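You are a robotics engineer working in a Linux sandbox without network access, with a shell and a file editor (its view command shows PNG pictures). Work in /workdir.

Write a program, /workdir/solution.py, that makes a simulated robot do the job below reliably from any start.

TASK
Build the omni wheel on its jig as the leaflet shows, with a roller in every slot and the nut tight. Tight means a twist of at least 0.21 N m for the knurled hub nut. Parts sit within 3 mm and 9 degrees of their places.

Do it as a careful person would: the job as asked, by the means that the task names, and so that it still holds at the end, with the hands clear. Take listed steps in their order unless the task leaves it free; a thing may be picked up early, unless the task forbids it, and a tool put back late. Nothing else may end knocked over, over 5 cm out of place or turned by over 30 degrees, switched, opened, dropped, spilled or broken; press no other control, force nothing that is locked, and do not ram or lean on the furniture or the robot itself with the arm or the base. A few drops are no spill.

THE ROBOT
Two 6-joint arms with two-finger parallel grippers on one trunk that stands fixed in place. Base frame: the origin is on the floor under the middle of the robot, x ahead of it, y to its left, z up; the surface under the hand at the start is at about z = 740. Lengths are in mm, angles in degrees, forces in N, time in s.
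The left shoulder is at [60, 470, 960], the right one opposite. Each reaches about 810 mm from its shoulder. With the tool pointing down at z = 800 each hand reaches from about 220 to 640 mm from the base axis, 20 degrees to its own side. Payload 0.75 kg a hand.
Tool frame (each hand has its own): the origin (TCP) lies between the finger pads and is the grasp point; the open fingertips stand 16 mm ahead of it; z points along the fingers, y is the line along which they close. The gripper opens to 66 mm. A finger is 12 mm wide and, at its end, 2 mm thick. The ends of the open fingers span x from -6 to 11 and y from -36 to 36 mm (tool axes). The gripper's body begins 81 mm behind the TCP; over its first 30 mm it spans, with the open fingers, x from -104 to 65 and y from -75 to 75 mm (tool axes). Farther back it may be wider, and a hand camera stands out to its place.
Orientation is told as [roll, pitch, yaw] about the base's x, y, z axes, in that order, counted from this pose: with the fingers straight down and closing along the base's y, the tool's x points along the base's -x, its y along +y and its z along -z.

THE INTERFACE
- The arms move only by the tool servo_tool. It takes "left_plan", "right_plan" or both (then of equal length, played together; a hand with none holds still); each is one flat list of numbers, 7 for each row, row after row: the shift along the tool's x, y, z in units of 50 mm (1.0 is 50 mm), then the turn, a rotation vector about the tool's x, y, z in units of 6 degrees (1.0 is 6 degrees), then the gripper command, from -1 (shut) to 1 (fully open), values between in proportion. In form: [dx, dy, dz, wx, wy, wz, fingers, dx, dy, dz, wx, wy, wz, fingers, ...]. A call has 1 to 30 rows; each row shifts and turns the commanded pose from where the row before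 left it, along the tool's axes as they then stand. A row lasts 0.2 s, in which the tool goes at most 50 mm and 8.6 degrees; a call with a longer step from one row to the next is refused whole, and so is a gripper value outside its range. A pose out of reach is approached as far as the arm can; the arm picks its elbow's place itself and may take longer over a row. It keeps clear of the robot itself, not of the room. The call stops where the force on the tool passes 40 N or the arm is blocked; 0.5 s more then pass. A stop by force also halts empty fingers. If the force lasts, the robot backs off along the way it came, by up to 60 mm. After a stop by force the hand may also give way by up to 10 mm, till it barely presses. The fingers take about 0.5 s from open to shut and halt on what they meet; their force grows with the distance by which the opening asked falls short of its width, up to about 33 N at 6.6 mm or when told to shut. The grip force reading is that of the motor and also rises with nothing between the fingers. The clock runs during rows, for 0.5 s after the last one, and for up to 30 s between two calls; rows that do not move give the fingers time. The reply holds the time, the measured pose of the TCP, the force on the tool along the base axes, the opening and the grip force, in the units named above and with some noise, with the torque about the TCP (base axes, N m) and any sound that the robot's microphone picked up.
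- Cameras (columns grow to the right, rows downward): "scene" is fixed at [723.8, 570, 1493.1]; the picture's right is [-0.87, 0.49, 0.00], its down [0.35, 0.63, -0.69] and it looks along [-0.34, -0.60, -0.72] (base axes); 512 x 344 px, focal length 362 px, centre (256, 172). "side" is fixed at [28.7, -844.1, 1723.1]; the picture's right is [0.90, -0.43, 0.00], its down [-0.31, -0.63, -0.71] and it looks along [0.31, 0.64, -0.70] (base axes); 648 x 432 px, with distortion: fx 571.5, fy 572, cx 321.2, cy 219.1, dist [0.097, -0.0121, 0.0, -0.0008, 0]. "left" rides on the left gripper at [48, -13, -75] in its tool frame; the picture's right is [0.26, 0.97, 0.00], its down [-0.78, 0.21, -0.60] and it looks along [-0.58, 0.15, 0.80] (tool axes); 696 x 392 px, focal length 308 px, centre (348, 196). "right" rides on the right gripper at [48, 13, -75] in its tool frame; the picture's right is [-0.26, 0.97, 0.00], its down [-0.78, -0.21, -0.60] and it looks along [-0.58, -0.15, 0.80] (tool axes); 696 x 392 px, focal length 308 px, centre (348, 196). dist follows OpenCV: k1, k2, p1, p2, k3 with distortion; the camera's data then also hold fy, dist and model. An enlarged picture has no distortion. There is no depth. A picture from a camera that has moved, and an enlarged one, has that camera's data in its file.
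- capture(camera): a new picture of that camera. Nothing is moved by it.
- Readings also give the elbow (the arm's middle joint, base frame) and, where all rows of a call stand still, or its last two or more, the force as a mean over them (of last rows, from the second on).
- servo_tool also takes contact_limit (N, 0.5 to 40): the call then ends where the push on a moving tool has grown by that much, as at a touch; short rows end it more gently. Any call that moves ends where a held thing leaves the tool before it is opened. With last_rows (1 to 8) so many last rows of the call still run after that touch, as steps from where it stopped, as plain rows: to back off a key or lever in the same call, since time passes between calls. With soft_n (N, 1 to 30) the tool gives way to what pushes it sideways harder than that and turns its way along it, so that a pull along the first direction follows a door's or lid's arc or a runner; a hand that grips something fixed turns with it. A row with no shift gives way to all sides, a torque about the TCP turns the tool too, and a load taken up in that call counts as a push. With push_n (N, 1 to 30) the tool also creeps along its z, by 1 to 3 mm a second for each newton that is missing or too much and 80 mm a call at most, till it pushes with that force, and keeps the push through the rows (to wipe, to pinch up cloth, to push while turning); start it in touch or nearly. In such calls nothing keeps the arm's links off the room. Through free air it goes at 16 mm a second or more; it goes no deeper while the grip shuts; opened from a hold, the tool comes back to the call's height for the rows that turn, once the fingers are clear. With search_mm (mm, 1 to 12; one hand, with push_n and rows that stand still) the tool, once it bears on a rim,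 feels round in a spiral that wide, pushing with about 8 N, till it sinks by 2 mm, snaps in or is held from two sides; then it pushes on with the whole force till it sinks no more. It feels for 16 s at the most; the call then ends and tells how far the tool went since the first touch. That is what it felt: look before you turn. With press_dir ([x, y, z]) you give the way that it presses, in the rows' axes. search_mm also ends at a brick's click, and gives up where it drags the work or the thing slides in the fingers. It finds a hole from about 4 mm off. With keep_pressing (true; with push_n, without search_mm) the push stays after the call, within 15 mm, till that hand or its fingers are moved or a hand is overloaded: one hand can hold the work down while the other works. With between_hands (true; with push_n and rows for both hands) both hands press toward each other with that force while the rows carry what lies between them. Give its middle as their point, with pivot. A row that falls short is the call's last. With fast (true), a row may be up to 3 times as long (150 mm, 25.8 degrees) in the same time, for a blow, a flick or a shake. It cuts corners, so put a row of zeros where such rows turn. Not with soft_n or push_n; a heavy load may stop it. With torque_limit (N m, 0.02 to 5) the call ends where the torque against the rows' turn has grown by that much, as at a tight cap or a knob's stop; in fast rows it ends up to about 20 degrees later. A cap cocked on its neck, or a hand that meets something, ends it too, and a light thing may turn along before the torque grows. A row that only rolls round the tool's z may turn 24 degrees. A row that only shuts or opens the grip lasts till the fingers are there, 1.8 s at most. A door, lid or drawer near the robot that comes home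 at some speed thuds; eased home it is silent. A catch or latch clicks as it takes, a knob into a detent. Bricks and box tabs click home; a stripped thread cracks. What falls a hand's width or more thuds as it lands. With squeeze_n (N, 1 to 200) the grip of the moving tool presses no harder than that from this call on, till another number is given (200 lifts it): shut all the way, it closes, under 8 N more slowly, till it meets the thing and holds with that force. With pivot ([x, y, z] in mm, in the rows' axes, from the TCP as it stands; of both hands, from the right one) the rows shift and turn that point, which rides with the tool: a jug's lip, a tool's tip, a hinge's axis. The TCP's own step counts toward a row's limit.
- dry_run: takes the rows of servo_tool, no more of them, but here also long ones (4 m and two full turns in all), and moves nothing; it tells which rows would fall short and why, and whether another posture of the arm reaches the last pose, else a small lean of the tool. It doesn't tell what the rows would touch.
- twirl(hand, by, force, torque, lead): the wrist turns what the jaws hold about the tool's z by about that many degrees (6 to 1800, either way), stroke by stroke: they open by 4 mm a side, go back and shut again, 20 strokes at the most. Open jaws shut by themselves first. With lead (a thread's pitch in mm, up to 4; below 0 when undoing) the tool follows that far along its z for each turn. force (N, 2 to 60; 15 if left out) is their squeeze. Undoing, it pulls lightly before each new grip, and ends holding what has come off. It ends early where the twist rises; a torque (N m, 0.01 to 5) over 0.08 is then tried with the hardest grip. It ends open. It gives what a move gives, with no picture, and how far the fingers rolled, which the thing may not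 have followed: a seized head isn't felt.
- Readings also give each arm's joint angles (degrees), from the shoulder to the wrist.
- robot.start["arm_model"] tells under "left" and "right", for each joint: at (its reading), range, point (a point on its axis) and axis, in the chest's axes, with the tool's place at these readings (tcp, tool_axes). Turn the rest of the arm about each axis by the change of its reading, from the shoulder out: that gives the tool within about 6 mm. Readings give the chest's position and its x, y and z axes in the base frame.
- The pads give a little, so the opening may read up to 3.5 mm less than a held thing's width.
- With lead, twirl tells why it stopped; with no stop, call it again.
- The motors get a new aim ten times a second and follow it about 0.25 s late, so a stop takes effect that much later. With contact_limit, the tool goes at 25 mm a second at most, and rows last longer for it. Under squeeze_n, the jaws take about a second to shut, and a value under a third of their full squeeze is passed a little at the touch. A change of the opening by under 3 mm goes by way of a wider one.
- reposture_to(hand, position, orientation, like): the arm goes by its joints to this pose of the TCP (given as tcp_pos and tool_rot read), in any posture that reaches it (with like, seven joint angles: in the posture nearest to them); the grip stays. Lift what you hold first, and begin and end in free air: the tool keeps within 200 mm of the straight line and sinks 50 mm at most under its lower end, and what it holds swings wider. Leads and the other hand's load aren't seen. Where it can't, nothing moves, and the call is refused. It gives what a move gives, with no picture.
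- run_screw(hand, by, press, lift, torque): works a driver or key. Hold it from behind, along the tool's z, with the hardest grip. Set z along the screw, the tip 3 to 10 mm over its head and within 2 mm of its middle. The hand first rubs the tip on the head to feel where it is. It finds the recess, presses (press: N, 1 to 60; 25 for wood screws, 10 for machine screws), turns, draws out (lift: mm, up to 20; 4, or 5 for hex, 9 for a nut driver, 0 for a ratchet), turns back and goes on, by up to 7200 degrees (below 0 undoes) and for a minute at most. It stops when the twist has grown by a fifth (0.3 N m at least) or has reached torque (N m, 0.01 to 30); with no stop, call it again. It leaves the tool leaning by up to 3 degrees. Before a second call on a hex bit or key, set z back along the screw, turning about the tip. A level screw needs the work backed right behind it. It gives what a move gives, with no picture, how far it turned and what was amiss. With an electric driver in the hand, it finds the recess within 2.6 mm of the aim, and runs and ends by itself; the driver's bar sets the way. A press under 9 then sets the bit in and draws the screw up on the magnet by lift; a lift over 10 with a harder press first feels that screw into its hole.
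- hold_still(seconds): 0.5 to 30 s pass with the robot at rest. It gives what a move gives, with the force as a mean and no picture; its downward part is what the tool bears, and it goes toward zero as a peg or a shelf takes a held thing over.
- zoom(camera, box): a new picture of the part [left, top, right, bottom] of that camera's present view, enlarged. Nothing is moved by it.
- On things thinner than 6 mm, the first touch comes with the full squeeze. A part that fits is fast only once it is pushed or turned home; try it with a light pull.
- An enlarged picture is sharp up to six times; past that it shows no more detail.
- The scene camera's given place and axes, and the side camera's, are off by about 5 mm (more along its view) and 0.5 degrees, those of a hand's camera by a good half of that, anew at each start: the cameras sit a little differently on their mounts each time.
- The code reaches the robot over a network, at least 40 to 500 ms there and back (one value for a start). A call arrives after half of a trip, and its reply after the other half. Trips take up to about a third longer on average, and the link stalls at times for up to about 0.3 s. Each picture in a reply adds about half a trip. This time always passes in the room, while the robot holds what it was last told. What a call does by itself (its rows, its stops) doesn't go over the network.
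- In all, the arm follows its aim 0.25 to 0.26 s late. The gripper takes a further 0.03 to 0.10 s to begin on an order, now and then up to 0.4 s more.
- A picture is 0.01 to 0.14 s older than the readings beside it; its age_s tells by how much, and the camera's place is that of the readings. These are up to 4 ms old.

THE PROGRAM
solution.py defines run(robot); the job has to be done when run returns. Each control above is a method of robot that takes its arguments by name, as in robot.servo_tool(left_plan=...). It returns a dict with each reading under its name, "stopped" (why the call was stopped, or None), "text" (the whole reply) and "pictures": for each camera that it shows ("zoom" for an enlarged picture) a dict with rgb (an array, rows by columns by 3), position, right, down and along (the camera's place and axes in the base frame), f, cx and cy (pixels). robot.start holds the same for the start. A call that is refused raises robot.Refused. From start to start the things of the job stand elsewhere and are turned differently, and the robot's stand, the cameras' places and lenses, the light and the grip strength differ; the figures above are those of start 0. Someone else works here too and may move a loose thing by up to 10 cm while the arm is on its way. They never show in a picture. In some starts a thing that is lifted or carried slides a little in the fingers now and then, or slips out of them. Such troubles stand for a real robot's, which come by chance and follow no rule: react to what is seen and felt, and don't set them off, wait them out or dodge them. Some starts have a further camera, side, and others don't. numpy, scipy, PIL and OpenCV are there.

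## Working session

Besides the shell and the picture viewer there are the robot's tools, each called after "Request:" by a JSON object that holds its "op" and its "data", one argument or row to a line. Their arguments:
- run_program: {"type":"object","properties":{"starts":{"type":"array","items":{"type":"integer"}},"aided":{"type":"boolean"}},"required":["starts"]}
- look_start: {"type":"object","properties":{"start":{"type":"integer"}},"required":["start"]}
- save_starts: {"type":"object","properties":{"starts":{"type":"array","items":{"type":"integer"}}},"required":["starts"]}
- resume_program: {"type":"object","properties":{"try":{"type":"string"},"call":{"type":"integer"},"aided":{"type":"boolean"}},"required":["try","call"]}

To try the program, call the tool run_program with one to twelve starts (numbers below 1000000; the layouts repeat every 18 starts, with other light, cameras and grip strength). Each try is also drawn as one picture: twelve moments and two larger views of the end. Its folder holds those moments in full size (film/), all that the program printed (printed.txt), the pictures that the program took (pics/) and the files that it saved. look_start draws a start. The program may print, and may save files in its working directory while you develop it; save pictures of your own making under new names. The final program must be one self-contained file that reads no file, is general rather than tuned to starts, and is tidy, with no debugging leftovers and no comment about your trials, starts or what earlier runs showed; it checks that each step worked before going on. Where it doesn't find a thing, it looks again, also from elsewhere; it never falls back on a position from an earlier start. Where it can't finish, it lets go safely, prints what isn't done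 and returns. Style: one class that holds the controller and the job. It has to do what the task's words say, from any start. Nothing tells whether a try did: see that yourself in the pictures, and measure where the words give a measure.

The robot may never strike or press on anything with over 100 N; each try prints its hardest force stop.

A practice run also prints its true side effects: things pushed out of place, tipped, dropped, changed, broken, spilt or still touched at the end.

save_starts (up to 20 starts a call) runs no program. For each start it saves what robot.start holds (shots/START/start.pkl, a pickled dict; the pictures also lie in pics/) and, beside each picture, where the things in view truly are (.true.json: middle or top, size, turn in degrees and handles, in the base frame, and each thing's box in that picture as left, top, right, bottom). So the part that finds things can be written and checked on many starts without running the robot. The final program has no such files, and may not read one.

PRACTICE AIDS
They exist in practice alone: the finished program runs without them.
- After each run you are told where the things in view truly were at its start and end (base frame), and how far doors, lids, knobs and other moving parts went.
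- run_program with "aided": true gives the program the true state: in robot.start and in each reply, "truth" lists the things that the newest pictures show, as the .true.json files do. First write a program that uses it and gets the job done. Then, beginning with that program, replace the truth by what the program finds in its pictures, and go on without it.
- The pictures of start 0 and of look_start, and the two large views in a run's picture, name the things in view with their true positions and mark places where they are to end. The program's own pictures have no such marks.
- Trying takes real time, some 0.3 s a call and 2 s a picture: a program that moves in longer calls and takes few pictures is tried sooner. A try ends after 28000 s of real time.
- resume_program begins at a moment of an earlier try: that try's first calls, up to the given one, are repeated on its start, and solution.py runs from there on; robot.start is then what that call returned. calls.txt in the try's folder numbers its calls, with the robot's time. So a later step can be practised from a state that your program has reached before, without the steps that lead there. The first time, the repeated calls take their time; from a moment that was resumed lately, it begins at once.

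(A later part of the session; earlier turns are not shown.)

```bash
cd /workdir && cat src/c_pictures.py src/d_filter.py
```

```text
# ------------------------------------------------------------------------------------- pictures

def camera_pose(shot):
    u, _, v = np.linalg.svd(np.array([shot['right'], shot['down'], shot['along']], float).T)
    pose = shift(*shot['position'])
    pose[:3, :3] = u @ v
    return pose


def picture_from(shot, camera):
    rgb = np.asarray(shot['rgb'])
    tones = cv2.GaussianBlur(np.sqrt(rgb.astype(np.float32) + 4) * 16, (0, 0), 0.7)
    colours = 2 * np.log(tones) @ np.float32([[1, 0, 1 / 3], [-1, -1, 1 / 3], [0, 1, 1 / 3]])
    return Record(camera=camera, rgb=rgb, tones=tones, colours=colours, grain=None, f=shot['f'],
                  size=np.array(rgb.shape[1::-1]), centre=np.array([shot['cx'], shot['cy']]) - 0.5)


def project(picture, points):
    return points[..., :2] / np.maximum(points[..., 2:], 1.0) * picture.f + picture.centre


def in_frame(picture, pixels, margin=3):
    return ((pixels > margin) & (pixels < picture.size - 1 - margin)).all(-1)


def lookup(image, pixels):
    pixels = pixels.astype(np.float32)
    return cv2.remap(image, pixels[..., 0], pixels[..., 1], cv2.INTER_LINEAR,
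                     borderMode=cv2.BORDER_REPLICATE)


def hidden(points, scene):
    """Which points lie behind a mesh of the scene; all is in the camera's frame."""
    behind = np.zeros(len(points), bool)
    ranges = norm(points, axis=1)
    probes = (points * (1 - 0.25 / ranges)[:, None]).astype(np.float32)
    for model, pose in scene:
        near = norm(cross(points, apply(pose, model.middle)), axis=1) < model.radius * ranges
        near = np.flatnonzero(near & ~behind)
        if not len(near):
            continue
        facing = model.normals @ inv(pose)[:3, 3] - model.levels > 1e-3
        a, b, c = apply(pose, model.corners)[model.faces[facing]].transpose(1, 0, 2)
        volume = (a * cross(b, c)).sum(1)
        solid = np.abs(volume) > 1e-6
        u, v, w = [probes[near] @ (cross(p, q)[solid].T / volume[solid]).astype(np.float32)
                   for p, q in ((b, c), (c, a), (a, b))]
        behind[near] = ((np.minimum(np.minimum(u, v), w) > 0) & (u + v + w > 1)).any(1)
    return behind


def outline(picture, model, pose, scene, count=500):
    """Points on the model's visible edges, and the edges' normals in the picture."""
    facing = (model.normals @ inv(pose)[:3, 3] - model.levels > 0)[model.sides]
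    ends = model.corners[model.edges[(facing[:, 0] != facing[:, 1]) | (facing[:, 0] & model.sharp)]]
    ends = ends[(apply(pose, ends)[..., 2] > 20).all(1)]
    along = np.diff(project(picture, apply(pose, ends)), axis=1)[:, 0]
    lengths = norm(along, axis=1)
    marks = np.r_[0, np.cumsum(lengths)]
    stride = max(4.0, marks[-1] / (3 * count))
    at = np.arange(stride / 2, marks[-1], stride)
    edge = np.searchsorted(marks, at) - 1
    share = ((at - marks[edge]) / lengths[edge])[:, None]
    points = ends[edge, 0] * (1 - share) + ends[edge, 1] * share
    seen = in_frame(picture, project(picture, apply(pose, points)))
    seen[seen] = ~hidden(apply(pose, points[seen]), scene)
    return points[seen], (along[edge] / lengths[edge, None])[seen][:, ::-1] * [-1, 1]


def edge_peaks(picture, pixels, normals, reach):
    """Offsets and strengths of the four strongest edges that cross each normal."""
    steps = np.arange(-reach - 1, reach + 1.01, 0.5)
    lines = pixels[:, None] + steps[:, None] * normals[:, None]
    tangents = normals[:, None, ::-1] * [-1, 1]
    left, middle, right = [lookup(picture.tones, lines + k * tangents) for k in (-1.5, 0, 1.5)]
    tones = (left + middle + right) / 3
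    slope = norm(tones[:, 2:] - tones[:, :-2], axis=2)
    before, here, after = slope[:, :-2], slope[:, 1:-1], slope[:, 2:]
    aslant = norm(right - left, axis=2)[:, 2:-2] > 1.6 * here
    strengths = np.where((here >= before) & (here > after) & (here > 2.5) & ~aslant, here, 0)
    offsets = steps[2:-2] + 0.25 * (before - after) / np.minimum(before - 2 * here + after, -1e-6)
    best = np.argsort(-strengths, 1)[:, :4]
    return np.take_along_axis(offsets, best, 1), np.take_along_axis(strengths, best, 1)


def best_shift(picture, pixels, normals, spread):
    """The shift that lays an outline best on edges of its direction, given the shift's spread."""
    if picture.grain is None:
        tones = cv2.GaussianBlur(picture.tones, (0, 0), 1.5)
        dx, dy = cv2.Sobel(tones, cv2.CV_32F, 1, 0) / 8, cv2.Sobel(tones, cv2.CV_32F, 0, 1) / 8
        xx, yy, xy = (dx * dx).sum(2), (dy * dy).sum(2), (dx * dy).sum(2)
        picture.grain = [cv2.GaussianBlur(part / (xx + yy + 16), (0, 0), 1.5)
                         for part in (xx - yy, 2 * xy)]
    reach = int(min(3.5 * np.sqrt(np.diag(spread).max()), 200)) + 1
    side = 2 * reach + 1
    cosines, sines = [np.pad(part, reach) for part in picture.grain]
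    score = np.zeros((side, side), np.float32)
    for (u, v), (nx, ny) in zip(np.round(pixels).astype(int), normals.astype(np.float32)):
        score += (nx * nx - ny * ny) * cosines[v:v + side, u:u + side]
        score += 2 * nx * ny * sines[v:v + side, u:u + side]
    shifts = np.stack(np.meshgrid(*[np.arange(-reach, reach + 1)] * 2), -1).reshape(-1, 2)
    score = score.ravel() / len(pixels) * (1 - 0.025 * ((shifts @ inv(spread)) * shifts).sum(1)).clip(0)
    return shifts[score.argmax()], score.max()


def likeness(colours, ranges):
    """How well colours lie within the ranges, from 0 to 1."""
    low, high = np.transpose(ranges)
    inside = np.minimum(colours - low, high - colours) / [0.08, 0.08, 0.3]
    return np.clip(inside.min(-1) + 0.5, 0, 1).astype(np.float32)


def blobs(image, background, radius):
    """Rows and columns of the round patches of image that lie on background, the clearest first."""
    offsets = np.arange(-int(1.9 * radius), int(1.9 * radius) + 1)
    distance = np.hypot(*np.meshgrid(offsets, offsets)) / radius
    inner, outer = distance < 0.9, (distance > 1.4) & (distance < 1.9)
    score = cv2.filter2D(image, -1, inner / inner.sum()) * cv2.filter2D(background, -1, outer / outer.sum()) ** 2
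    peaks = np.argwhere((score > 0.2) & (score == cv2.dilate(score, (distance < 1.5).astype(np.uint8))))
    return peaks[np.argsort(-score[tuple(peaks.T)])]


# ------------------------------------------------------------------------------------- the robot

TABLE_HEIGHT = 740.0
ROLLER_HEIGHT = 16.0
GRID = 2.0
TABLE_GRID = np.stack(np.meshgrid(np.arange(220, 760, GRID), np.arange(-520, 520, GRID), [0]), -1)[:, :, 0]
ARM_SPREAD = np.array([1.2, 1.5, 1.5, 2.5, 2.0, 2.5])
HAND_SPREAD = np.array([0.7, 0.7, 0.7, 0.22, 0.22, 0.22])
RELUCTANCE = np.array([0.04, 0.12, 0.15, 0.16, 0.12, 0.24])
KEENNESS = np.array([0.025, 0.03, 0.05, 0.08, 0.06, 0.12])
JOINT_STRIDE = np.array([3.0, 3.0, 4.0, 7.0, 7.0, 8.0])
FINGERTIP = (3, 0, 12)
SIDE = {'right': 1, 'left': -1}
SURVEY = [(290, 150, 1030, 10, 5), (400, 260, 1000, 15, 5), (470, 130, 1000, 15, 18)]
SEARCH = [(440, 110, 930, 50, 10), (520, 300, 950, 35, 5), (330, 400, 960, -10, 0), (270, 220, 950, 30, -15)]
HOVER, NEARLY, LIFT = 40.0, 14.0, 25.0
GAPS_TO_TAKE, GAP_TO_LET_GO = (7.0, 4.0), 3.0
GENTLE, SQUEEZE, HARDEST, PAD_GIVE = 8.0, 15.0, 200.0, 0.9
STUD_TOP = 75.5
NUT_START, NUT_NEAR, NUT_HOME, PITCH = 61.5, 56.1, 54.6, 1.25
WHEEL_HEIGHT, BOSS_HEIGHT, TURNING_GAP, SHORT_STROKE = 35.3, 35.0, 10.0, 45.0
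TWIST, DUE_TWIST, TWIST_PER_NEWTON = 0.3, 0.21, 0.012
PATIENCE = 8
TURNING_GRASPS = shift(-0.5, 0, 1.8) @ leaning(0, [42, 44, 46, 48, 50]) @ shift(-8.5, 0, -FINGER_END)
PLAY = {'hub': [0.1, 0.1, 0.05, 0.2, 0.2, 0.4], 'slotted plate': [0.15, 0.15, 0.15, 0.4, 0.4, 1],
        'spoked plate': [0.15, 0.15, 0.15, 0.4, 0.4, 0.4]}
RACK_PATCH = np.array([[x, y, 9.0] for x in range(-33, 34, 3) for y in range(-33, 34, 3) if np.hypot(x, y) < 35])


def view_from(hand, x, y, z, heading, lean):
    return shift(x, -y * SIDE[hand], z) @ leaning(heading * SIDE[hand], lean)


def seat_for(kind, parent, pose, gates, within, hand=None):
    """gates are the heights above the seat at which the part has to pass a rim within so much."""
    return Record(label=kind, kind=kind, parent=parent, pose=pose, gates=gates, within=within, hand=hand)


def slot_at(azimuth, hand):
    slot = seat_for('roller', 'slotted plate', None, [11], 0.9, hand)
    slot.label, slot.azimuth = f'roller at {azimuth} degrees', azimuth
    return slot


def drops_for(seat):
    """The heights from which a part may be let fall into its seat, where the fingers have no room."""
    return (0.0, 2.0, 4.0, 6.0) if seat.kind == 'roller' else (0.0,)


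SEATS = [
    seat_for('hub', 'jig', shift(z=9), [8.3], 0.6),
    seat_for('slotted plate', 'hub', shift(z=10), [56.5, 35], 1.0),
    slot_at(0, None),
    *[slot_at(azimuth, 'right') for azimuth in (-30, -60, -90)],
    *[slot_at(azimuth, 'left') for azimuth in (30, 60, 90, 120, 150)],
    *[slot_at(azimuth, 'right') for azimuth in (240, 210)],
    slot_at(180, None),
    seat_for('spoked plate', 'slotted plate', shift(z=16.3), [40.2, 6], 1.0),
    seat_for('collar', 'hub', shift(z=46.2), [20.3], 0.6),
    seat_for('nut', 'hub', shift(z=NUT_START), [5], 0.6),
]


class WheelBuilder:
    """The controller of both arms, the estimate of the scene, and the job."""

    Setback = type('Setback', (Exception,), {'__doc__': 'A step did not work and may be tried anew.'})

    def __init__(self, robot):
        self.robot = robot
        self.models = {kind: mesh(about.solids) for kind, about in KINDS.items()}
        self.frames, self.state, self.cov = {}, np.zeros(0), np.zeros((0, 0))
        self.arms, self.lenses, self.table_colour = {}, {}, {}
        self.lost, self.fallen, self.tries = [], {}, Counter()
        self.seated, self.snug, self.closed = {}, False, False
        self.turner, self.hold = HANDS[0], 0.0
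        start = robot.start
        for hand in HANDS:
            shoulder = np.round(start['chest position']) + SHOULDER[hand]
            tool = self.read_tool(start, hand)
            self.arms[hand] = Record(
                shoulder=shoulder, joints=joints_for(shoulder, tool), aim=tool, way=np.zeros(6),
                trim=np.zeros((3, 6)), held_up=np.zeros(6), wish=np.zeros(6), grip=1.0, plan=None, width=start[hand + '_width'],
                mount=inv(tool) @ camera_pose(start['pictures'][hand]))
            shot = picture_from(start['pictures'][hand], hand)
            self.lenses[hand] = Record(f=shot.f, size=shot.size, centre=shot.centre)
        self.start_estimate()

    def start_estimate(self):
        """Sets out from the robot's own figures, with no thing known."""
        self.things, self.racks, self.homes = {}, {}, {}
        for hand, arm in self.arms.items():
            self.attach(hand + ' arm', None, shift(), ARM_SPREAD)
            self.attach(hand, hand + ' arm', shift(), HAND_SPREAD)
            self.attach(hand + ' camera', hand, arm.mount, [3, 3, 4.5, 0.35, 0.35, 0.35])
        self.attach('table', None, shift(500, 0, TABLE_HEIGHT), [0, 0, 4, 0.2, 0.2, 0], rest=shift(x=-500))
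        for name in PARTS:
            self.attach(name, 'table', shift(), np.zeros(6))
        self.update_poses()

    def log(self, *words, pictures=(), names=()):
        pass

    # --------------------------------------------------------------------------------- the filter

    def attach(self, name, parent, pivot, spread, rest=shift()):
        """Starts a frame's estimate anew: parent, then pivot, then an unknown motion, then rest."""
        if name in self.frames:
            at = self.frames[name].at
        else:
            at = slice(len(self.state), len(self.state) + 6)
            self.state, self.cov = np.pad(self.state, (0, 6)), np.pad(self.cov, (0, 6))
        self.frames[name] = Record(parent=parent, pivot=pivot, rest=rest, at=at)
        self.state[at] = self.cov[at, :] = self.cov[:, at] = 0
        self.cov[at, at] = np.diag(np.maximum(spread, 0.02) ** 2)

    def loosen(self, name, spread):
        """Allows for a thing having moved by about so much."""
        at = self.frames[name].at
        self.cov[at, at] += np.diag(np.square(spread))

    def update_poses(self):
        """Each frame's pose, and how it shifts and turns about the origin with the state."""
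        self.pose, self.lever = {None: shift()}, {None: np.zeros((6, len(self.state)))}

        def visit(name):
            if name in self.pose:
                return
            frame = self.frames[name]
            visit(frame.parent)
            lever = self.lever[frame.parent].copy()
            if name.endswith(' arm'):
                arm = self.arms[name.split()[0]]
                *joints, pose = joint_frames(arm.shoulder, arm.joints + self.state[frame.at])
                axes = np.radians([f[:3, 'xyz'.index(axis)] for f, axis in zip(joints, JOINT_AXES)])
                lever[:, frame.at] = np.c_[cross(np.array(joints)[:, :3, 3], axes), axes].T
            else:
                pivot = self.pose[frame.parent] @ frame.pivot
                moved = pivot @ motion(self.state[frame.at])
                axes = np.radians(pivot[:3, :3].T)
                lever[:3, frame.at] = np.hstack([pivot[:3, :3], cross(moved[:3, 3], axes).T])
                lever[3:, frame.at][:, 3:] = axes.T
                pose = moved @ frame.rest
            self.pose[name], self.lever[name] = pose, lever

        for name in self.frames:
            if name in self.things or name not in PARTS:
                visit(name)

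    def relative_lever(self, name, other):
        """How name moves against other with the state: the shift of its origin, and its turn."""
        lever = self.lever[name] - self.lever[other]
        lever[:3] += cross(lever[3:].T, self.pose[name][:3, 3]).T
        return lever

    def doubt(self, name, other):
        """The largest standard deviation of name's place against other."""
        lever = self.relative_lever(name, other)[:3]
        return np.sqrt(np.linalg.eigvalsh(lever @ self.cov @ lever.T).max())

    def snapshot(self):
        return [part.copy() for part in (self.state, self.cov, self.frames, self.things)]

    def restore(self, snapshot):
        self.state, self.cov, self.frames, self.things = [part.copy() for part in snapshot]
        self.update_poses()

    def set_joints(self, hand, tool):
        """Takes a new reading; the part of the hand's error that is local fades as the arm moves."""
        arm, at = self.arms[hand], self.frames[hand].at
        joints = joints_for(arm.shoulder, tool)
        turned = np.abs(joints - arm.joints).max()
        keep = np.exp(-turned / 50 - 0.04 * min(turned / 0.5, 1))
        arm.joints = joints
        self.state[at] *= keep
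        self.cov[at, :] *= keep
        self.cov[:, at] *= keep
        self.cov[at, at] += np.diag(HAND_SPREAD ** 2) * (1 - keep ** 2)

    # --------------------------------------------------------------------------------- looking

    def look(self, camera, point=None, radius=0.0):
        """A picture enlarged on a ball about point, or of the whole view."""
        lens = self.lenses[camera]
< truncated lines 309-341 >
...  if len(points) >= 8:
                    traces.append(Record(picture=picture, name=name, points=points, normals=normals))
        return traces

    def pixels_of(self, trace, normals):
        """Where the points show, and how far they go along normals as their thing moves."""
        camera, pose = self.pose[trace.picture.camera + ' camera'], self.pose[trace.name]
        world = apply(pose, trace.points)
        local = apply(inv(camera), world)
        slope = np.c_[normals, -(normals * local[:, :2]).sum(1) / local[:, 2]]
        slope = slope * (trace.picture.f / local[:, 2:]) @ camera[:3, :3].T
        return project(trace.picture, local), np.c_[slope, cross(world - pose[:3, 3], slope)]

    def absorb(self, prior, findings):
        """One step of the filter; findings are (trace, slopes, misses, weights)."""
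        state, information = prior
        pull, information = information @ (state - self.state), information.copy()
        for trace, slopes, misses, weights in findings:
            camera = trace.picture.camera + ' camera'
            sight = self.pose[trace.name][:3, 3] - self.pose[camera][:3, 3]
            size = 25 if trace.name in HANDS else self.model_of(trace.name).radius
            slack = np.hypot(0.1, 0.4 * norm(sight) / trace.picture.f)
            floor = np.diag([slack ** 2] * 3 + [(1.2 * slack / size) ** 2] * 3)
            floor[:3, :3] += np.outer(sight, sight) * (slack / size) ** 2
            normal = slopes.T @ (slopes * weights[:, None])
            damping = inv(np.eye(6) + normal @ floor)
            lever = self.relative_lever(trace.name, camera)
            information += lever.T @ damping @ normal @ lever
            pull += lever.T @ damping @ slopes.T @ (weights * misses)
        cov = inv(information)
        self.cov = (cov + cov.T) / 2
        self.state = self.state + self.cov @ pull
        self.update_poses()

    def fit(self, pictures, names, near=50.0, rough=0.0):
        """Fits the named things to the pictures' edges; gives the share of each outline found.

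        The things are sought within about near, and their edges from rough away, both in mm.
        """
        self.update_poses()
        prior, goals = (self.state.copy(), inv(self.cov)), []
        for name in names:
            for picture in pictures:
                goals += self.seek(picture, name, near)
                for _ in range(2 * bool(goals)):
                    self.absorb(prior, [self.goal_finding(*goal) for goal in goals])
        shares = {}
        rounds = [(4, rough * 0.72 ** k) for k in range(4 * (rough > 0))] + [(4 * 0.72 ** k, 0) for k in range(6)]
        for k, (pixel_spread, true_spread) in enumerate(rounds):
            if k % 2 == 0:
                traces = self.trace(pictures, names, 150 if true_spread else 400)
            findings, hits = [], {name: [] for name in names}
            for trace in traces:
                pixels, slopes = self.pixels_of(trace, trace.normals)
                spread = max(pixel_spread, true_spread * norm(slopes[0, :3]))
                offsets, strengths = edge_peaks(trace.picture, pixels, trace.normals, int(3 * spread + 2))
                odds = np.minimum(strengths, 25) * np.exp(-0.5 * (offsets / (1.5 * spread)) ** 2)
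                best = np.arange(len(odds)), odds.argmax(1)
                misses = offsets[best]
                weights = odds[best] / (odds.sum(1) + 3) / (spread ** 2 + misses ** 2) / 4
                findings.append((trace, slopes, misses, weights))
                hits[trace.name] += list((np.abs(misses) < 1.2) & (strengths[best] > 0))
            self.absorb(prior, findings)
            shares = {name: np.sum(hit) / max(len(hit), 30) for name, hit in hits.items()}
        return shares

    def seek(self, picture, name, near):
        """Where in the picture a thing is, if that is too uncertain for a direct fit."""
        goals = []
        for trace in self.trace([picture], [name], count=120):
            count = len(trace.points)
            slopes = [self.pixels_of(trace, np.tile(axis, (count, 1)))[1].mean(0) for axis in np.eye(2)]
            lever = np.array(slopes) @ self.relative_lever(name, picture.camera + ' camera')
            limit = np.array(slopes)[:, :3] @ np.array(slopes)[:, :3].T * near ** 2
            spread = inv(inv(lever @ self.cov @ lever.T + np.eye(2)) + inv(limit))
            if np.diag(spread).max() > 3 ** 2:
                pixels = self.pixels_of(trace, trace.normals)[0]
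                goals.append((trace, pixels + best_shift(picture, pixels, trace.normals, spread)[0]))
        return goals

    def goal_finding(self, trace, goal):
        count = len(goal)
        across, down = [self.pixels_of(trace, np.tile(axis, (count, 1))) for axis in np.eye(2)]
        return trace, np.r_[across[1], down[1]], (goal - across[0]).T.ravel(), np.full(2 * count, 0.25 / count)

    # --------------------------------------------------------------------------------- finding

    def on_table(self, name):
        return inv(self.pose['table']) @ self.pose[name]

    def is_loose(self, name):
        return name != 'jig' and self.frames[name].parent == 'table'

    def is_astray(self, name):
        """Whether a part lies neither in its seat nor as it was laid out."""
        return self.frames[name].parent in PARTS and name not in self.seated.values()

    def forget(self, name, fallen=True):
        self.lost.append(self.pose[name][:3, 3])
        if fallen:
            self.fallen[name] = self.on_table(name)[:3, 3]
        del self.things[name]
        self.update_poses()

    def table_view(self, picture, height):
        """The picture's colours as seen from above, and where it has any."""
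        view = inv(self.pose[picture.camera + ' camera']) @ self.pose['table']
        pixels = project(picture, apply(view, TABLE_GRID + [0, 0, height]))
        return lookup(picture.colours, pixels), in_frame(picture, pixels)

    def learn_table_colour(self, picture):
        colours, seen = self.table_view(picture, 0)
        colours = colours[seen & (np.abs(TABLE_GRID - [500, 0, 0]) < [200, 400, 1]).all(-1)]
        self.table_colour[picture.camera] = np.median(colours[colours[:, 2] > np.percentile(colours[:, 2], 80) - 0.6], 0)

    def spots(self, picture, kind):
        """Places that have a kind's colour, with bare table round them and no known thing on them."""
        about = KINDS[kind]
        colours, seen = self.table_view(picture, about.height)
        colours = colours - self.table_colour[picture.camera]
        peaks = blobs(likeness(colours, about.colour) * seen, likeness(colours, BARE_TABLE) * seen, about.radius / GRID)
        spots = TABLE_GRID[tuple(peaks.T)] + [0, 0, about.height]
        view = inv(self.pose[picture.camera + ' camera']) @ self.pose['table']
        return [spot for spot in spots[~hidden(apply(view, spots), self.scene_for(picture))]
                if all(norm((self.on_table(name)[:3, 3] - spot)[:2]) > KINDS[known].radius + about.radius
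                       for name, known in self.things.items() if self.is_loose(name))]

    def shows(self, picture, name):
        """How much of a thing should be in view, and how much of that has its colour."""
        model, pose = self.model_of(name), inv(self.pose[picture.camera + ' camera']) @ self.pose[name]
        points = apply(pose, model.skin[:400])
        points = points[~hidden(points, [(model, pose)])]
        seen = in_frame(picture, project(picture, points))
        if seen.any():
            seen[seen] = ~hidden(points[seen], self.scene_for(picture))
        if not seen.any():
            return 0.0, 0.0
        colours = lookup(picture.colours, project(picture, points[None, seen])) - self.table_colour[picture.camera]
        return seen.mean(), likeness(colours, KINDS[self.things[name]].colour).mean()

    def best_fit(self, pictures, name, parent, poses, spread, others=(), **options):
        """Fits a thing from each of the poses in turn, keeps the best fit and gives its share."""
        before, fits = self.snapshot(), []
        for pose in poses:
            self.restore(before)
            self.attach(name, parent, pose, spread)
            fits.append((self.fit(pictures, [*others, name], **options)[name], self.snapshot()))
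        share, best = max(fits, key=lambda fit: fit[0])
        self.restore(best)
        return share

    def close_up(self, camera, name):
        model = self.model_of(name)
        return self.look(camera, apply(self.pose[name], model.middle), model.radius + 20)

    def recognise(self, picture, name, kind, spot):
        """Adds a thing to the known ones if its model fits at that spot; in doubt, a close-up decides."""
        about, before = KINDS[kind], self.snapshot()
        self.things[name] = kind
        height, rise = (ROLLER_HEIGHT - 1, 3) if kind == 'roller' else (0, 0)
        poses = shift(*spot[:2], height) @ spin('z', yaws_of(kind))
        share = self.best_fit([picture], name, 'table', poses, [200, 200, rise, 0, 0, about.stride], near=4)
        seen, coloured = self.shows(picture, name)
        likely = seen > 0.7 and coloured > 0.4 or kind == 'jig' and seen > 0.5
        self.log('recognise', name, spot[:2], share, seen, coloured)
        if likely and abs(share - about.share) < 0.12:
            share = self.fit([self.close_up(picture.camera, name)], [name], rough=1.5)[name]
            self.log('confirm', name, share)
        if not likely or share < about.share:
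            self.restore(before)

    def patches(self, picture, kind):
        """Places that have a kind's colour, just above the table or the known things."""
        about, back = KINDS[kind], inv(self.pose['table'])
        colours, seen = self.table_view(picture, 0)
        image = likeness(colours - self.table_colour[picture.camera], about.colour) * seen
        eye = (back @ self.pose[picture.camera + ' camera'])[:3, 3]
        ground = KDTree(apply(back, self.obstacles(picture.camera).T))
        twins = [self.on_table(name)[:3, 3] for name in NAMES[kind] if name in self.things]
        places = []
        for spot in TABLE_GRID[tuple(blobs(image, 1 - image, about.radius / GRID).T)]:
            ray = spot + np.outer(np.arange(100, 7, -2), (eye - spot) / eye[2])
            if all(norm(ray - twin, axis=1).min() > about.radius for twin in twins):
                places.append(ray[np.r_[ground.query(ray[:-1])[0] < 8, True].argmax()])
        view = inv(self.pose[picture.camera + ' camera']) @ self.pose['table']
        places = np.reshape(places, (-1, 3))
        return places[~hidden(apply(view, places), self.scene_for(picture))]

    def likely_poses(self, camera, kind, point):
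        """The poses about a point, of all attitudes, in which a kind's outline best meets the edges."""
        model, picture = self.models[kind], self.look(camera, point, 3.5 * self.models[kind].radius)
        eye = self.pose[camera + ' camera']
        view, upward = inv(eye), (eye[:3, 3] - point) / (eye[2, 3] - point[2])
        scale = picture.f / apply(view, point)[2]
        spread, found = np.eye(2) * (scale * (2.5 + model.radius / 10)) ** 2, []
        for attitude in attitudes_of(kind) @ shift(*-model.middle):
            pose = shift(*point - upward * (8 + apply(attitude, model.corners)[:, 2].min())) @ attitude
            points, normals = outline(picture, model, view @ pose, [(model, view @ pose)], 80)
            if len(points) > 20:
                move, score = best_shift(picture, project(picture, apply(view @ pose, points)), normals, spread)
                found.append((score, shift(*eye[:3, :2] @ move / scale) @ pose))
        return [pose for _, pose in sorted(found, key=lambda entry: -entry[0])[:8]]

    def recognise_fallen(self, picture, name, kind):
        """Seeks a fallen part at the patches of its colour that are nearest to where it was last."""
        places = sorted(self.patches(picture, kind), key=lambda place: norm((place - self.fallen[name])[:2]))
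        model, before = self.models[kind], self.snapshot()
        best = KINDS[kind].share + 0.05, before
        for place in places[:3]:
            poses = self.likely_poses(picture.camera, kind, apply(self.pose['table'], place))
            if poses:
                close = self.look(picture.camera, apply(poses[0], model.middle), model.radius + 20)
                self.things[name] = kind
                share = self.best_fit([close], name, 'jig', inv(self.pose['jig']) @ poses, [9, 9, 9, 10, 10, 10],
                                      near=2, rough=2.5)
                self.log('fallen', name, place, share, self.shows(close, name), self.on_table(name)[:3, 3], tilt(self.on_table(name)), pictures=[close], names=[name])
                if share > best[0] and self.shows(close, name)[1] > 0.35:
                    best = share, self.snapshot()
            self.restore(before)
            if best[0] > 0.65:
                break
        self.restore(best[1])

    def find_fingers(self, picture):
        """Finds how the camera sits on its hand, from the dark fingers' outline with all inside it blanked."""
        blanked = Record(**vars(picture))
        blanked.tones = np.maximum(picture.tones, 0.65 * np.percentile(picture.tones, 70, axis=(0, 1))).astype(np.float32)
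        return self.fit([blanked], [picture.camera], rough=2.5)

    def review(self, picture):
        """Brings the estimate in line with a wide picture: what has gone is dropped, what is new is added."""
        self.learn_table_colour(picture)
        seen = {name: self.shows(picture, name)[0] for name in self.things}
        names = sorted((name for name in seen if seen[name] > 0.3), key=lambda name: -self.model_of(name).radius)
        fingers = [picture.camera]
        before = self.snapshot()
        shares = self.fit([picture], fingers + names)
        doubtful = [name for name in names if shares[name] < 0.85 * KINDS[self.things[name]].share]
        if doubtful:
            self.restore(before)
            self.fit([picture], fingers + [name for name in names if name not in doubtful])
        for name in filter(self.is_loose, doubtful):
            if self.has_gone(picture, name):
                del self.things[name]
            else:
                self.recognise(picture, name, self.things[name], self.on_table(name)[:3, 3])
        for kind in KINDS:
            for name in self.fallen.keys() & self.missing(kind):
                self.recognise_fallen(picture, name, kind)
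            for spot in self.spots(picture, kind)[:2 + len(NAMES[kind])] if self.missing(kind) else ():
                if self.missing(kind):
                    self.recognise(picture, self.missing(kind)[0], kind, spot)
        return shares

    def has_gone(self, picture, name):
        seen, coloured = self.shows(picture, name)
        return seen > 0.7 and coloured < 0.3

    def missing(self, kind):
        return [name for name in NAMES[kind] if name not in self.things]
```

```bash
cd /workdir && sed -n 180,222p src/d_filter.py; cat src/e_motion.py src/f_plan.py
```

```text
        self.cov[at, at] += np.diag(HAND_SPREAD ** 2) * (1 - keep ** 2)

    # --------------------------------------------------------------------------------- looking

    def look(self, camera, point=None, radius=0.0):
        """A picture enlarged on a ball about point, or of the whole view."""
        lens = self.lenses[camera]
        low, size = np.zeros(2), lens.size.astype(float)
        if point is not None:
            local = apply(inv(self.pose[camera + ' camera']), point)
            size = size * np.clip(2 * radius * lens.f / max(local[2], 30) / size[1], 1 / 5.5, 1)
            low = np.clip(project(lens, local) - size / 2, 0, lens.size - size)
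        box = [int(round(value)) for value in (*low, *(low + size))]
        shot = self.robot.zoom(camera=camera, box=box)['pictures']['zoom']
        self.set_joints(camera, camera_pose(shot) @ inv(self.arms[camera].mount))
        self.update_poses()
        return picture_from(shot, camera)

    def model_of(self, name):
        if name in HANDS:
            return pad_model(self.arms[name].width)
        return self.models[self.things[name]]

    def scene_for(self, picture):
        """All that may hide something, in the camera's frame."""
        view = inv(self.pose[picture.camera + ' camera'])
        scene = [(self.model_of(name), view @ self.pose[name]) for name in self.things]
        for hand, arm in self.arms.items():
            solids = hand_solids(arm.width)[len(HAND_BODY) * (hand == picture.camera):]
            scene.append((mesh(solids, spacing=50), view @ self.pose[hand]))
        return scene

    def trace(self, pictures, names, count=500):
        """The outlines that the named things should show in the pictures."""
        traces = []
        for picture in pictures:
            scene, view = self.scene_for(picture), inv(self.pose[picture.camera + ' camera'])
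            for name in names:
                points, normals = outline(picture, self.model_of(name), view @ self.pose[name], scene, count)
                if len(points) >= 8:
                    traces.append(Record(picture=picture, name=name, points=points, normals=normals))
        return traces


    # --------------------------------------------------------------------------------- moving

    @staticmethod
    def read_tool(reply, hand):
        roll, pitch, yaw = reply[hand + '_tool_rot']
        return shift(*reply[hand + '_tcp_pos']) @ spin('z', yaw) @ spin('y', pitch) @ spin('x', roll) @ DOWN

    def note(self, reply):
        self.reply = reply
        for hand, arm in self.arms.items():
            self.set_joints(hand, self.read_tool(reply, hand))
            arm.width = reply[hand + '_width']
        self.update_poses()

    def readings_for(self, hand, tools):
        """The joint readings at which the hand truly has these poses."""
        local = motion(self.state[self.frames[hand].at])
        return joints_for(self.arms[hand].shoulder, tools @ inv(local)) - self.state[self.frames[hand + ' arm'].at]

    def tools_for(self, hand, joints):
        joints = joints + self.state[self.frames[hand + ' arm'].at]
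        return joint_frames(self.arms[hand].shoulder, joints)[-1] @ motion(self.state[self.frames[hand].at])

    def reposture(self, hand, tool):
        """Goes to a pose in free air by the robot's own means, after which the aim is known exactly."""
        angles = Rotation.from_matrix((tool @ DOWN)[:3, :3]).as_euler('xyz', degrees=True)
        self.note(self.robot.reposture_to(hand=hand, position=tool[:3, 3].tolist(), orientation=angles.tolist()))
        self.arms[hand].aim, self.arms[hand].way = tool, np.zeros(6)

    def send(self, hand, aims, **options):
        """Plays commanded poses as rows. From a stop on, the robot itself makes up for the sag there."""
        arm, rows = self.arms[hand], []
        for aim in aims:
            step = step_of(inv(arm.aim) @ aim)
            for pose in slide(arm.aim, aim, int(max(norm(step[:3]) / 45, norm(step[3:]) / 8)) + 1):
                rows.append([*step_of(inv(arm.aim) @ pose) / [50, 50, 50, 6, 6, 6], arm.grip])
                arm.aim = pose
        for first in range(0, len(rows), 30):
            plan = {hand + '_plan': np.ravel(rows[first:first + 30]).tolist()}
            self.note(self.robot.servo_tool(**plan, **options))
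            if self.reply['stopped']:
                arm.aim, arm.way = self.read_tool(self.reply, hand), np.zeros(6)
                arm.held_up = 0.8 * friction_lag(arm.joints, 0)
                raise self.Setback(f'the {hand} arm was stopped: {self.reply["stopped"]}')

    def felt(self, hand, change):
        """The part of a change of the joints that shows at the fingertips."""
        lever = self.lever[hand][:, self.frames[hand + ' arm'].at].copy()
        lever[:3] += cross(lever[3:].T, apply(self.pose[hand], FINGERTIP)).T
        lever *= np.array([1, 1, 0.7, 57, 57, 57])[:, None]
        return np.linalg.solve(lever.T @ lever + 1.5 * np.eye(6), lever.T @ lever @ change)

    def aims_for(self, hand, path, least=RELUCTANCE):
        """Commanded poses that lead the joints through path, making up for sag and friction."""
        arm, aims = self.arms[hand], []
        if not np.isfinite(path).all():
            raise self.Setback(f'the {hand} hand cannot reach there')
        mark = arm.joints
        for joints in path:
            moving = np.abs(joints - mark) > least
            arm.way, mark = np.where(moving, np.sign(joints - mark), arm.way), np.where(moving, joints, mark)
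            trim = arm.trim[arm.way.astype(int) + 1, np.arange(6)]
            aims.append(joints + friction_lag(joints, arm.way) + trim - arm.held_up)
        return list(joint_frames(arm.shoulder, np.array(aims))[-1])

    def drive(self, hand, path, rest=1, learn=True, least=RELUCTANCE, **options):
        """Moves the joints through path, one posture a row, and learns from where they come to rest."""
        arm, wish = self.arms[hand], path[-1]
        offset = arm.joints - arm.wish
        if np.abs(offset).max() < 2:
            path = path + np.outer(np.arange(1, len(path) + 1) / len(path), offset - self.felt(hand, offset))
        aims = self.aims_for(hand, path, least)
        self.send(hand, aims + aims[-1:] * rest, **options)
        arm.wish = wish
        if learn:
            miss = np.clip(self.felt(hand, path[-1] - arm.joints), -0.6, 0.6)
            arm.trim += miss * np.where(np.arange(-1, 2)[:, None] == arm.way, 0.35, 0.21)

    def straight(self, hand, goal, stride=8.0, **options):
        step = step_of(inv(self.pose[hand]) @ goal)
        count = int(max(norm(step[:3]) / stride, norm(step[3:]) / 4)) + 1
        self.drive(hand, self.readings_for(hand, slide(self.pose[hand], goal, count)), **options)

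    def settle(self, hand, goal, within=0.6, point=FINGERTIP, tries=7, upright=2.0):
        """Corrects the hand's pose until a point of it is that close sideways; gives the miss."""
        for left in range(tries, -1, -1):
            miss = apply(goal, point) - apply(self.pose[hand], point)
            turn = norm(step_of(inv(self.pose[hand]) @ goal)[3:])
            miss = max(norm(miss[:2]), abs(miss[2]) / upright, turn / 1.5)
            if miss < within or not left:
                self.log('settle', tries - left, miss)
                return miss
            self.straight(hand, goal, least=KEENNESS)

    def set_fingers(self, hand, width, squeeze=HARDEST):
        """Opens the fingers to width, or with a width of 0 shuts them with the given force."""
        arm = self.arms[hand]
        arm.grip = grip_for(width)
        self.send(hand, [arm.aim] * (2 if width else 4), squeeze_n=squeeze)

    # --------------------------------------------------------------------------------- planning

    def held_by(self, hand):
        return next((name for name in self.things if self.frames[name].parent == hand), None)

    def obstacles(self, hand, without=None):
        """Points on all that the hand must not touch, as rows of x, y and z."""
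        clouds = [apply(self.pose[name], self.model_of(name).cloud) for name in self.things
                  if name not in (without, self.held_by(hand))]
        for patch in self.racks.values():
            place = self.on_table(without)[:3, 3] if without else np.full(3, np.inf)
            if place[2] > ROLLER_HEIGHT - 3 or norm((place - patch.mean(0))[:2]) > 35:
                clouds.append(apply(self.pose['table'], patch))
        return np.concatenate([np.zeros((0, 3))] + clouds).T.astype(np.float32, order='C')

    def clearance(self, tool, solids, points, enough):
        """How far the solids, which ride with the tool, stay from the points and from the table."""
        back, height = inv(tool).astype(np.float32), (inv(self.pose['table']) @ tool)[2]
        x, y, z = points = back[:3, :3] @ points + back[:3, 3:]
        least = enough
        for corners, planes in solids:
            (x0, y0, z0), (x1, y1, z1) = corners.min(0) - least, corners.max(0) + least
            near = points[:, (z > z0) & (z < z1) & (y > y0) & (y < y1) & (x > x0) & (x < x1)]
            if near.size:
                least = min(least, (planes[:, :3] @ near - planes[:, 3:]).max(0).min())
            least = min(least, (corners @ height[:3]).min() + height[3] + 5 * (corners[:, 2].max() > 0))
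        return least

    def body(self, hand, width, load=None):
        """The convex solids of a hand, and a box round the thing that it holds."""
        solids = hand_solids(width)
        if load:
            corners = self.model_of(load).corners
            box = block(*np.c_[corners.min(0), corners.max(0)].ravel())
            solids = solids + [placed(inv(self.pose[hand]) @ self.pose[load], box)]
        return [(np.float32(solid[0]), np.float32(hull_planes(solid))) for solid in solids]

    def travel(self, hand, goal, **options):
        """Takes the hand to a pose in the free, on as low an arch as clears everything."""
        arm = self.arms[hand]
        start, end = arm.joints, self.readings_for(hand, goal)
        if not np.isfinite(end).all():
            raise self.Setback(f'the {hand} hand cannot reach there')
        solids = self.body(hand, max(arm.width, (arm.grip + 1) * FULLY_OPEN / 2), self.held_by(hand))
        other = mesh(hand_solids(self.arms[OTHER[hand]].width), spacing=12).cloud
        points = np.hstack([self.obstacles(hand), apply(self.pose[OTHER[hand]], other).T], dtype=np.float32)
        needed = min(self.clearance(tool, solids, points, 15) for tool in (self.pose[hand], goal)) - 2
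        best = -np.inf, None
        for arch in (0, 20, 45, 75, 110, 150):
            count = int(1.3 * max(np.abs((end - start) / JOINT_STRIDE).max(), arch / 10)) + 2
            time = np.linspace(0, 1, count + 1)[1:]
            tools = self.tools_for(hand, start + np.outer(time ** 2 * (3 - 2 * time), end - start))
            tools = shift(z=arch * np.sin(np.pi * time)) @ tools
            path = self.readings_for(hand, tools)
            if not np.abs(np.diff(np.r_[[start], path], axis=0)).max() < 25:
                continue
            between = np.concatenate([slide(a, b, 2) for a, b in zip([self.pose[hand], *tools], tools)])
            room = min(self.clearance(tool, solids, points, needed) for tool in between)
            best = max(best, (room, path), key=lambda option: option[0])
            if room >= needed:
                break
        if best[0] < min(needed, 3):
            raise self.Setback(f'the {hand} hand has no free way')
        self.drive(hand, best[1], rest=2, **options)

    def viewpoint(self, hand, point, distance, azimuth, elevation):
        """The tool's pose from which its camera has the point above the fingers in its picture."""
        sight = self.arms[hand].mount[:3, :3] @ [0, -0.36, 1]
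        sight /= norm(sight)
        turn = leaning(azimuth + 180, 90 - elevation)
        turn = turn @ spin('x', np.degrees(np.arcsin(sight[1]))) @ spin('y', np.degrees(np.arctan2(-sight[0], sight[2])))
        return shift(*point) @ turn @ shift(*(-distance * sight - self.arms[hand].mount[:3, 3]))

    def ease(self, hand, tools, lift):
        """How well the arm reaches poses and those lifted above them: 1 is well, under 0 not at all."""
        rooms = [joint_room(self.readings_for(hand, shift(z=z) @ tools)) for z in (0, lift)]
        return np.minimum(np.min(rooms, 0), 9) / 9

    def best_pose(self, hand, tools, lift, solids, points, floor=-np.inf):
        """The most fitting of some poses of the tool, if its merit is over floor; else None."""
        ease = self.ease(hand, tools, lift)
        merits, best = np.sqrt(ease.clip(0)) - (1 + tools[:, 2, 2]) - np.abs(tools[:, 2, 1]) / 2, None
        for index in sorted(np.flatnonzero(ease > 0), key=lambda index: -merits[index]):
            if merits[index] + 2 <= floor:
                break
            room = self.clearance(tools[index], solids, points, 4.0)
            if room > 0 and merits[index] + np.sqrt(room) > floor:
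                floor = merits[index] + np.sqrt(room)
                best = Record(merit=floor, index=index, room=room)
        return best

    def plan(self, hand, name, seat):
        """How the hand best takes a part and sets it on a seat, or None if it cannot."""
        kind = self.things[name]
        turns, points, best = turns_of(kind), self.obstacles(hand, without=name), None
        bodies = {gap: self.body(hand, KINDS[kind].width + 2 * gap) for gap in GAPS_TO_TAKE}
        for drop in drops_for(seat):
            parting = KINDS[kind].width + 2 * GAP_TO_LET_GO - drop / 2
            solids, place = self.body(hand, parting), self.pose[seat.parent] @ shift(z=drop) @ seat.pose
            for grasp in grasps_of(kind, drop):
                floor = best.merit + drop / 10 - 3.7 if best else -np.inf
                setting = self.best_pose(hand, place @ turns @ grasp, seat.gates[0] + 10, solids, points, floor)
                tools = self.pose[name] @ turns @ grasp
                lowest = (tools[:, 2, :3] @ PAD.T).min(1) + tools[:, 2, 3] - self.pose[name][2, 3]
                above_rails = np.flatnonzero((lowest > -4.2) | (kind != 'roller') | self.is_astray(name))
                for gap in GAPS_TO_TAKE if setting else ():
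                    bonus = setting.merit + (gap - drop) / 10
                    taking = self.best_pose(hand, tools[above_rails], HOVER, bodies[gap], points,
                                            best.merit - bonus if best else -np.inf)
                    if taking:
                        best = Record(hand=hand, name=name, seat=seat, merit=taking.merit + bonus, room=setting.room, grasp=grasp,
                                      width=KINDS[kind].width + 2 * gap, taken=turns[above_rails[taking.index]],
                                      parting=parting, set=turns[setting.index], drop=drop)
            if best and best.room > 2:
                break
        return best

    def replan(self, plan, seat):
        """Fits a plan to the way in which the part now lies in the fingers."""
        plan.seat, plan.grasp = seat, inv(self.pose[plan.name]) @ self.pose[plan.hand]
        turns, solids = turns_of(seat.kind), self.body(plan.hand, plan.parting)
        for drop in drops_for(seat):
            tools = self.pose[seat.parent] @ shift(z=drop) @ seat.pose @ turns @ plan.grasp
            setting = self.best_pose(plan.hand, tools, seat.gates[0] + 10, solids, self.obstacles(plan.hand))
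            if setting:
                plan.set, plan.drop = turns[setting.index], drop
                return
        raise self.Setback(f'the {seat.kind} cannot be set down as it is held')
```

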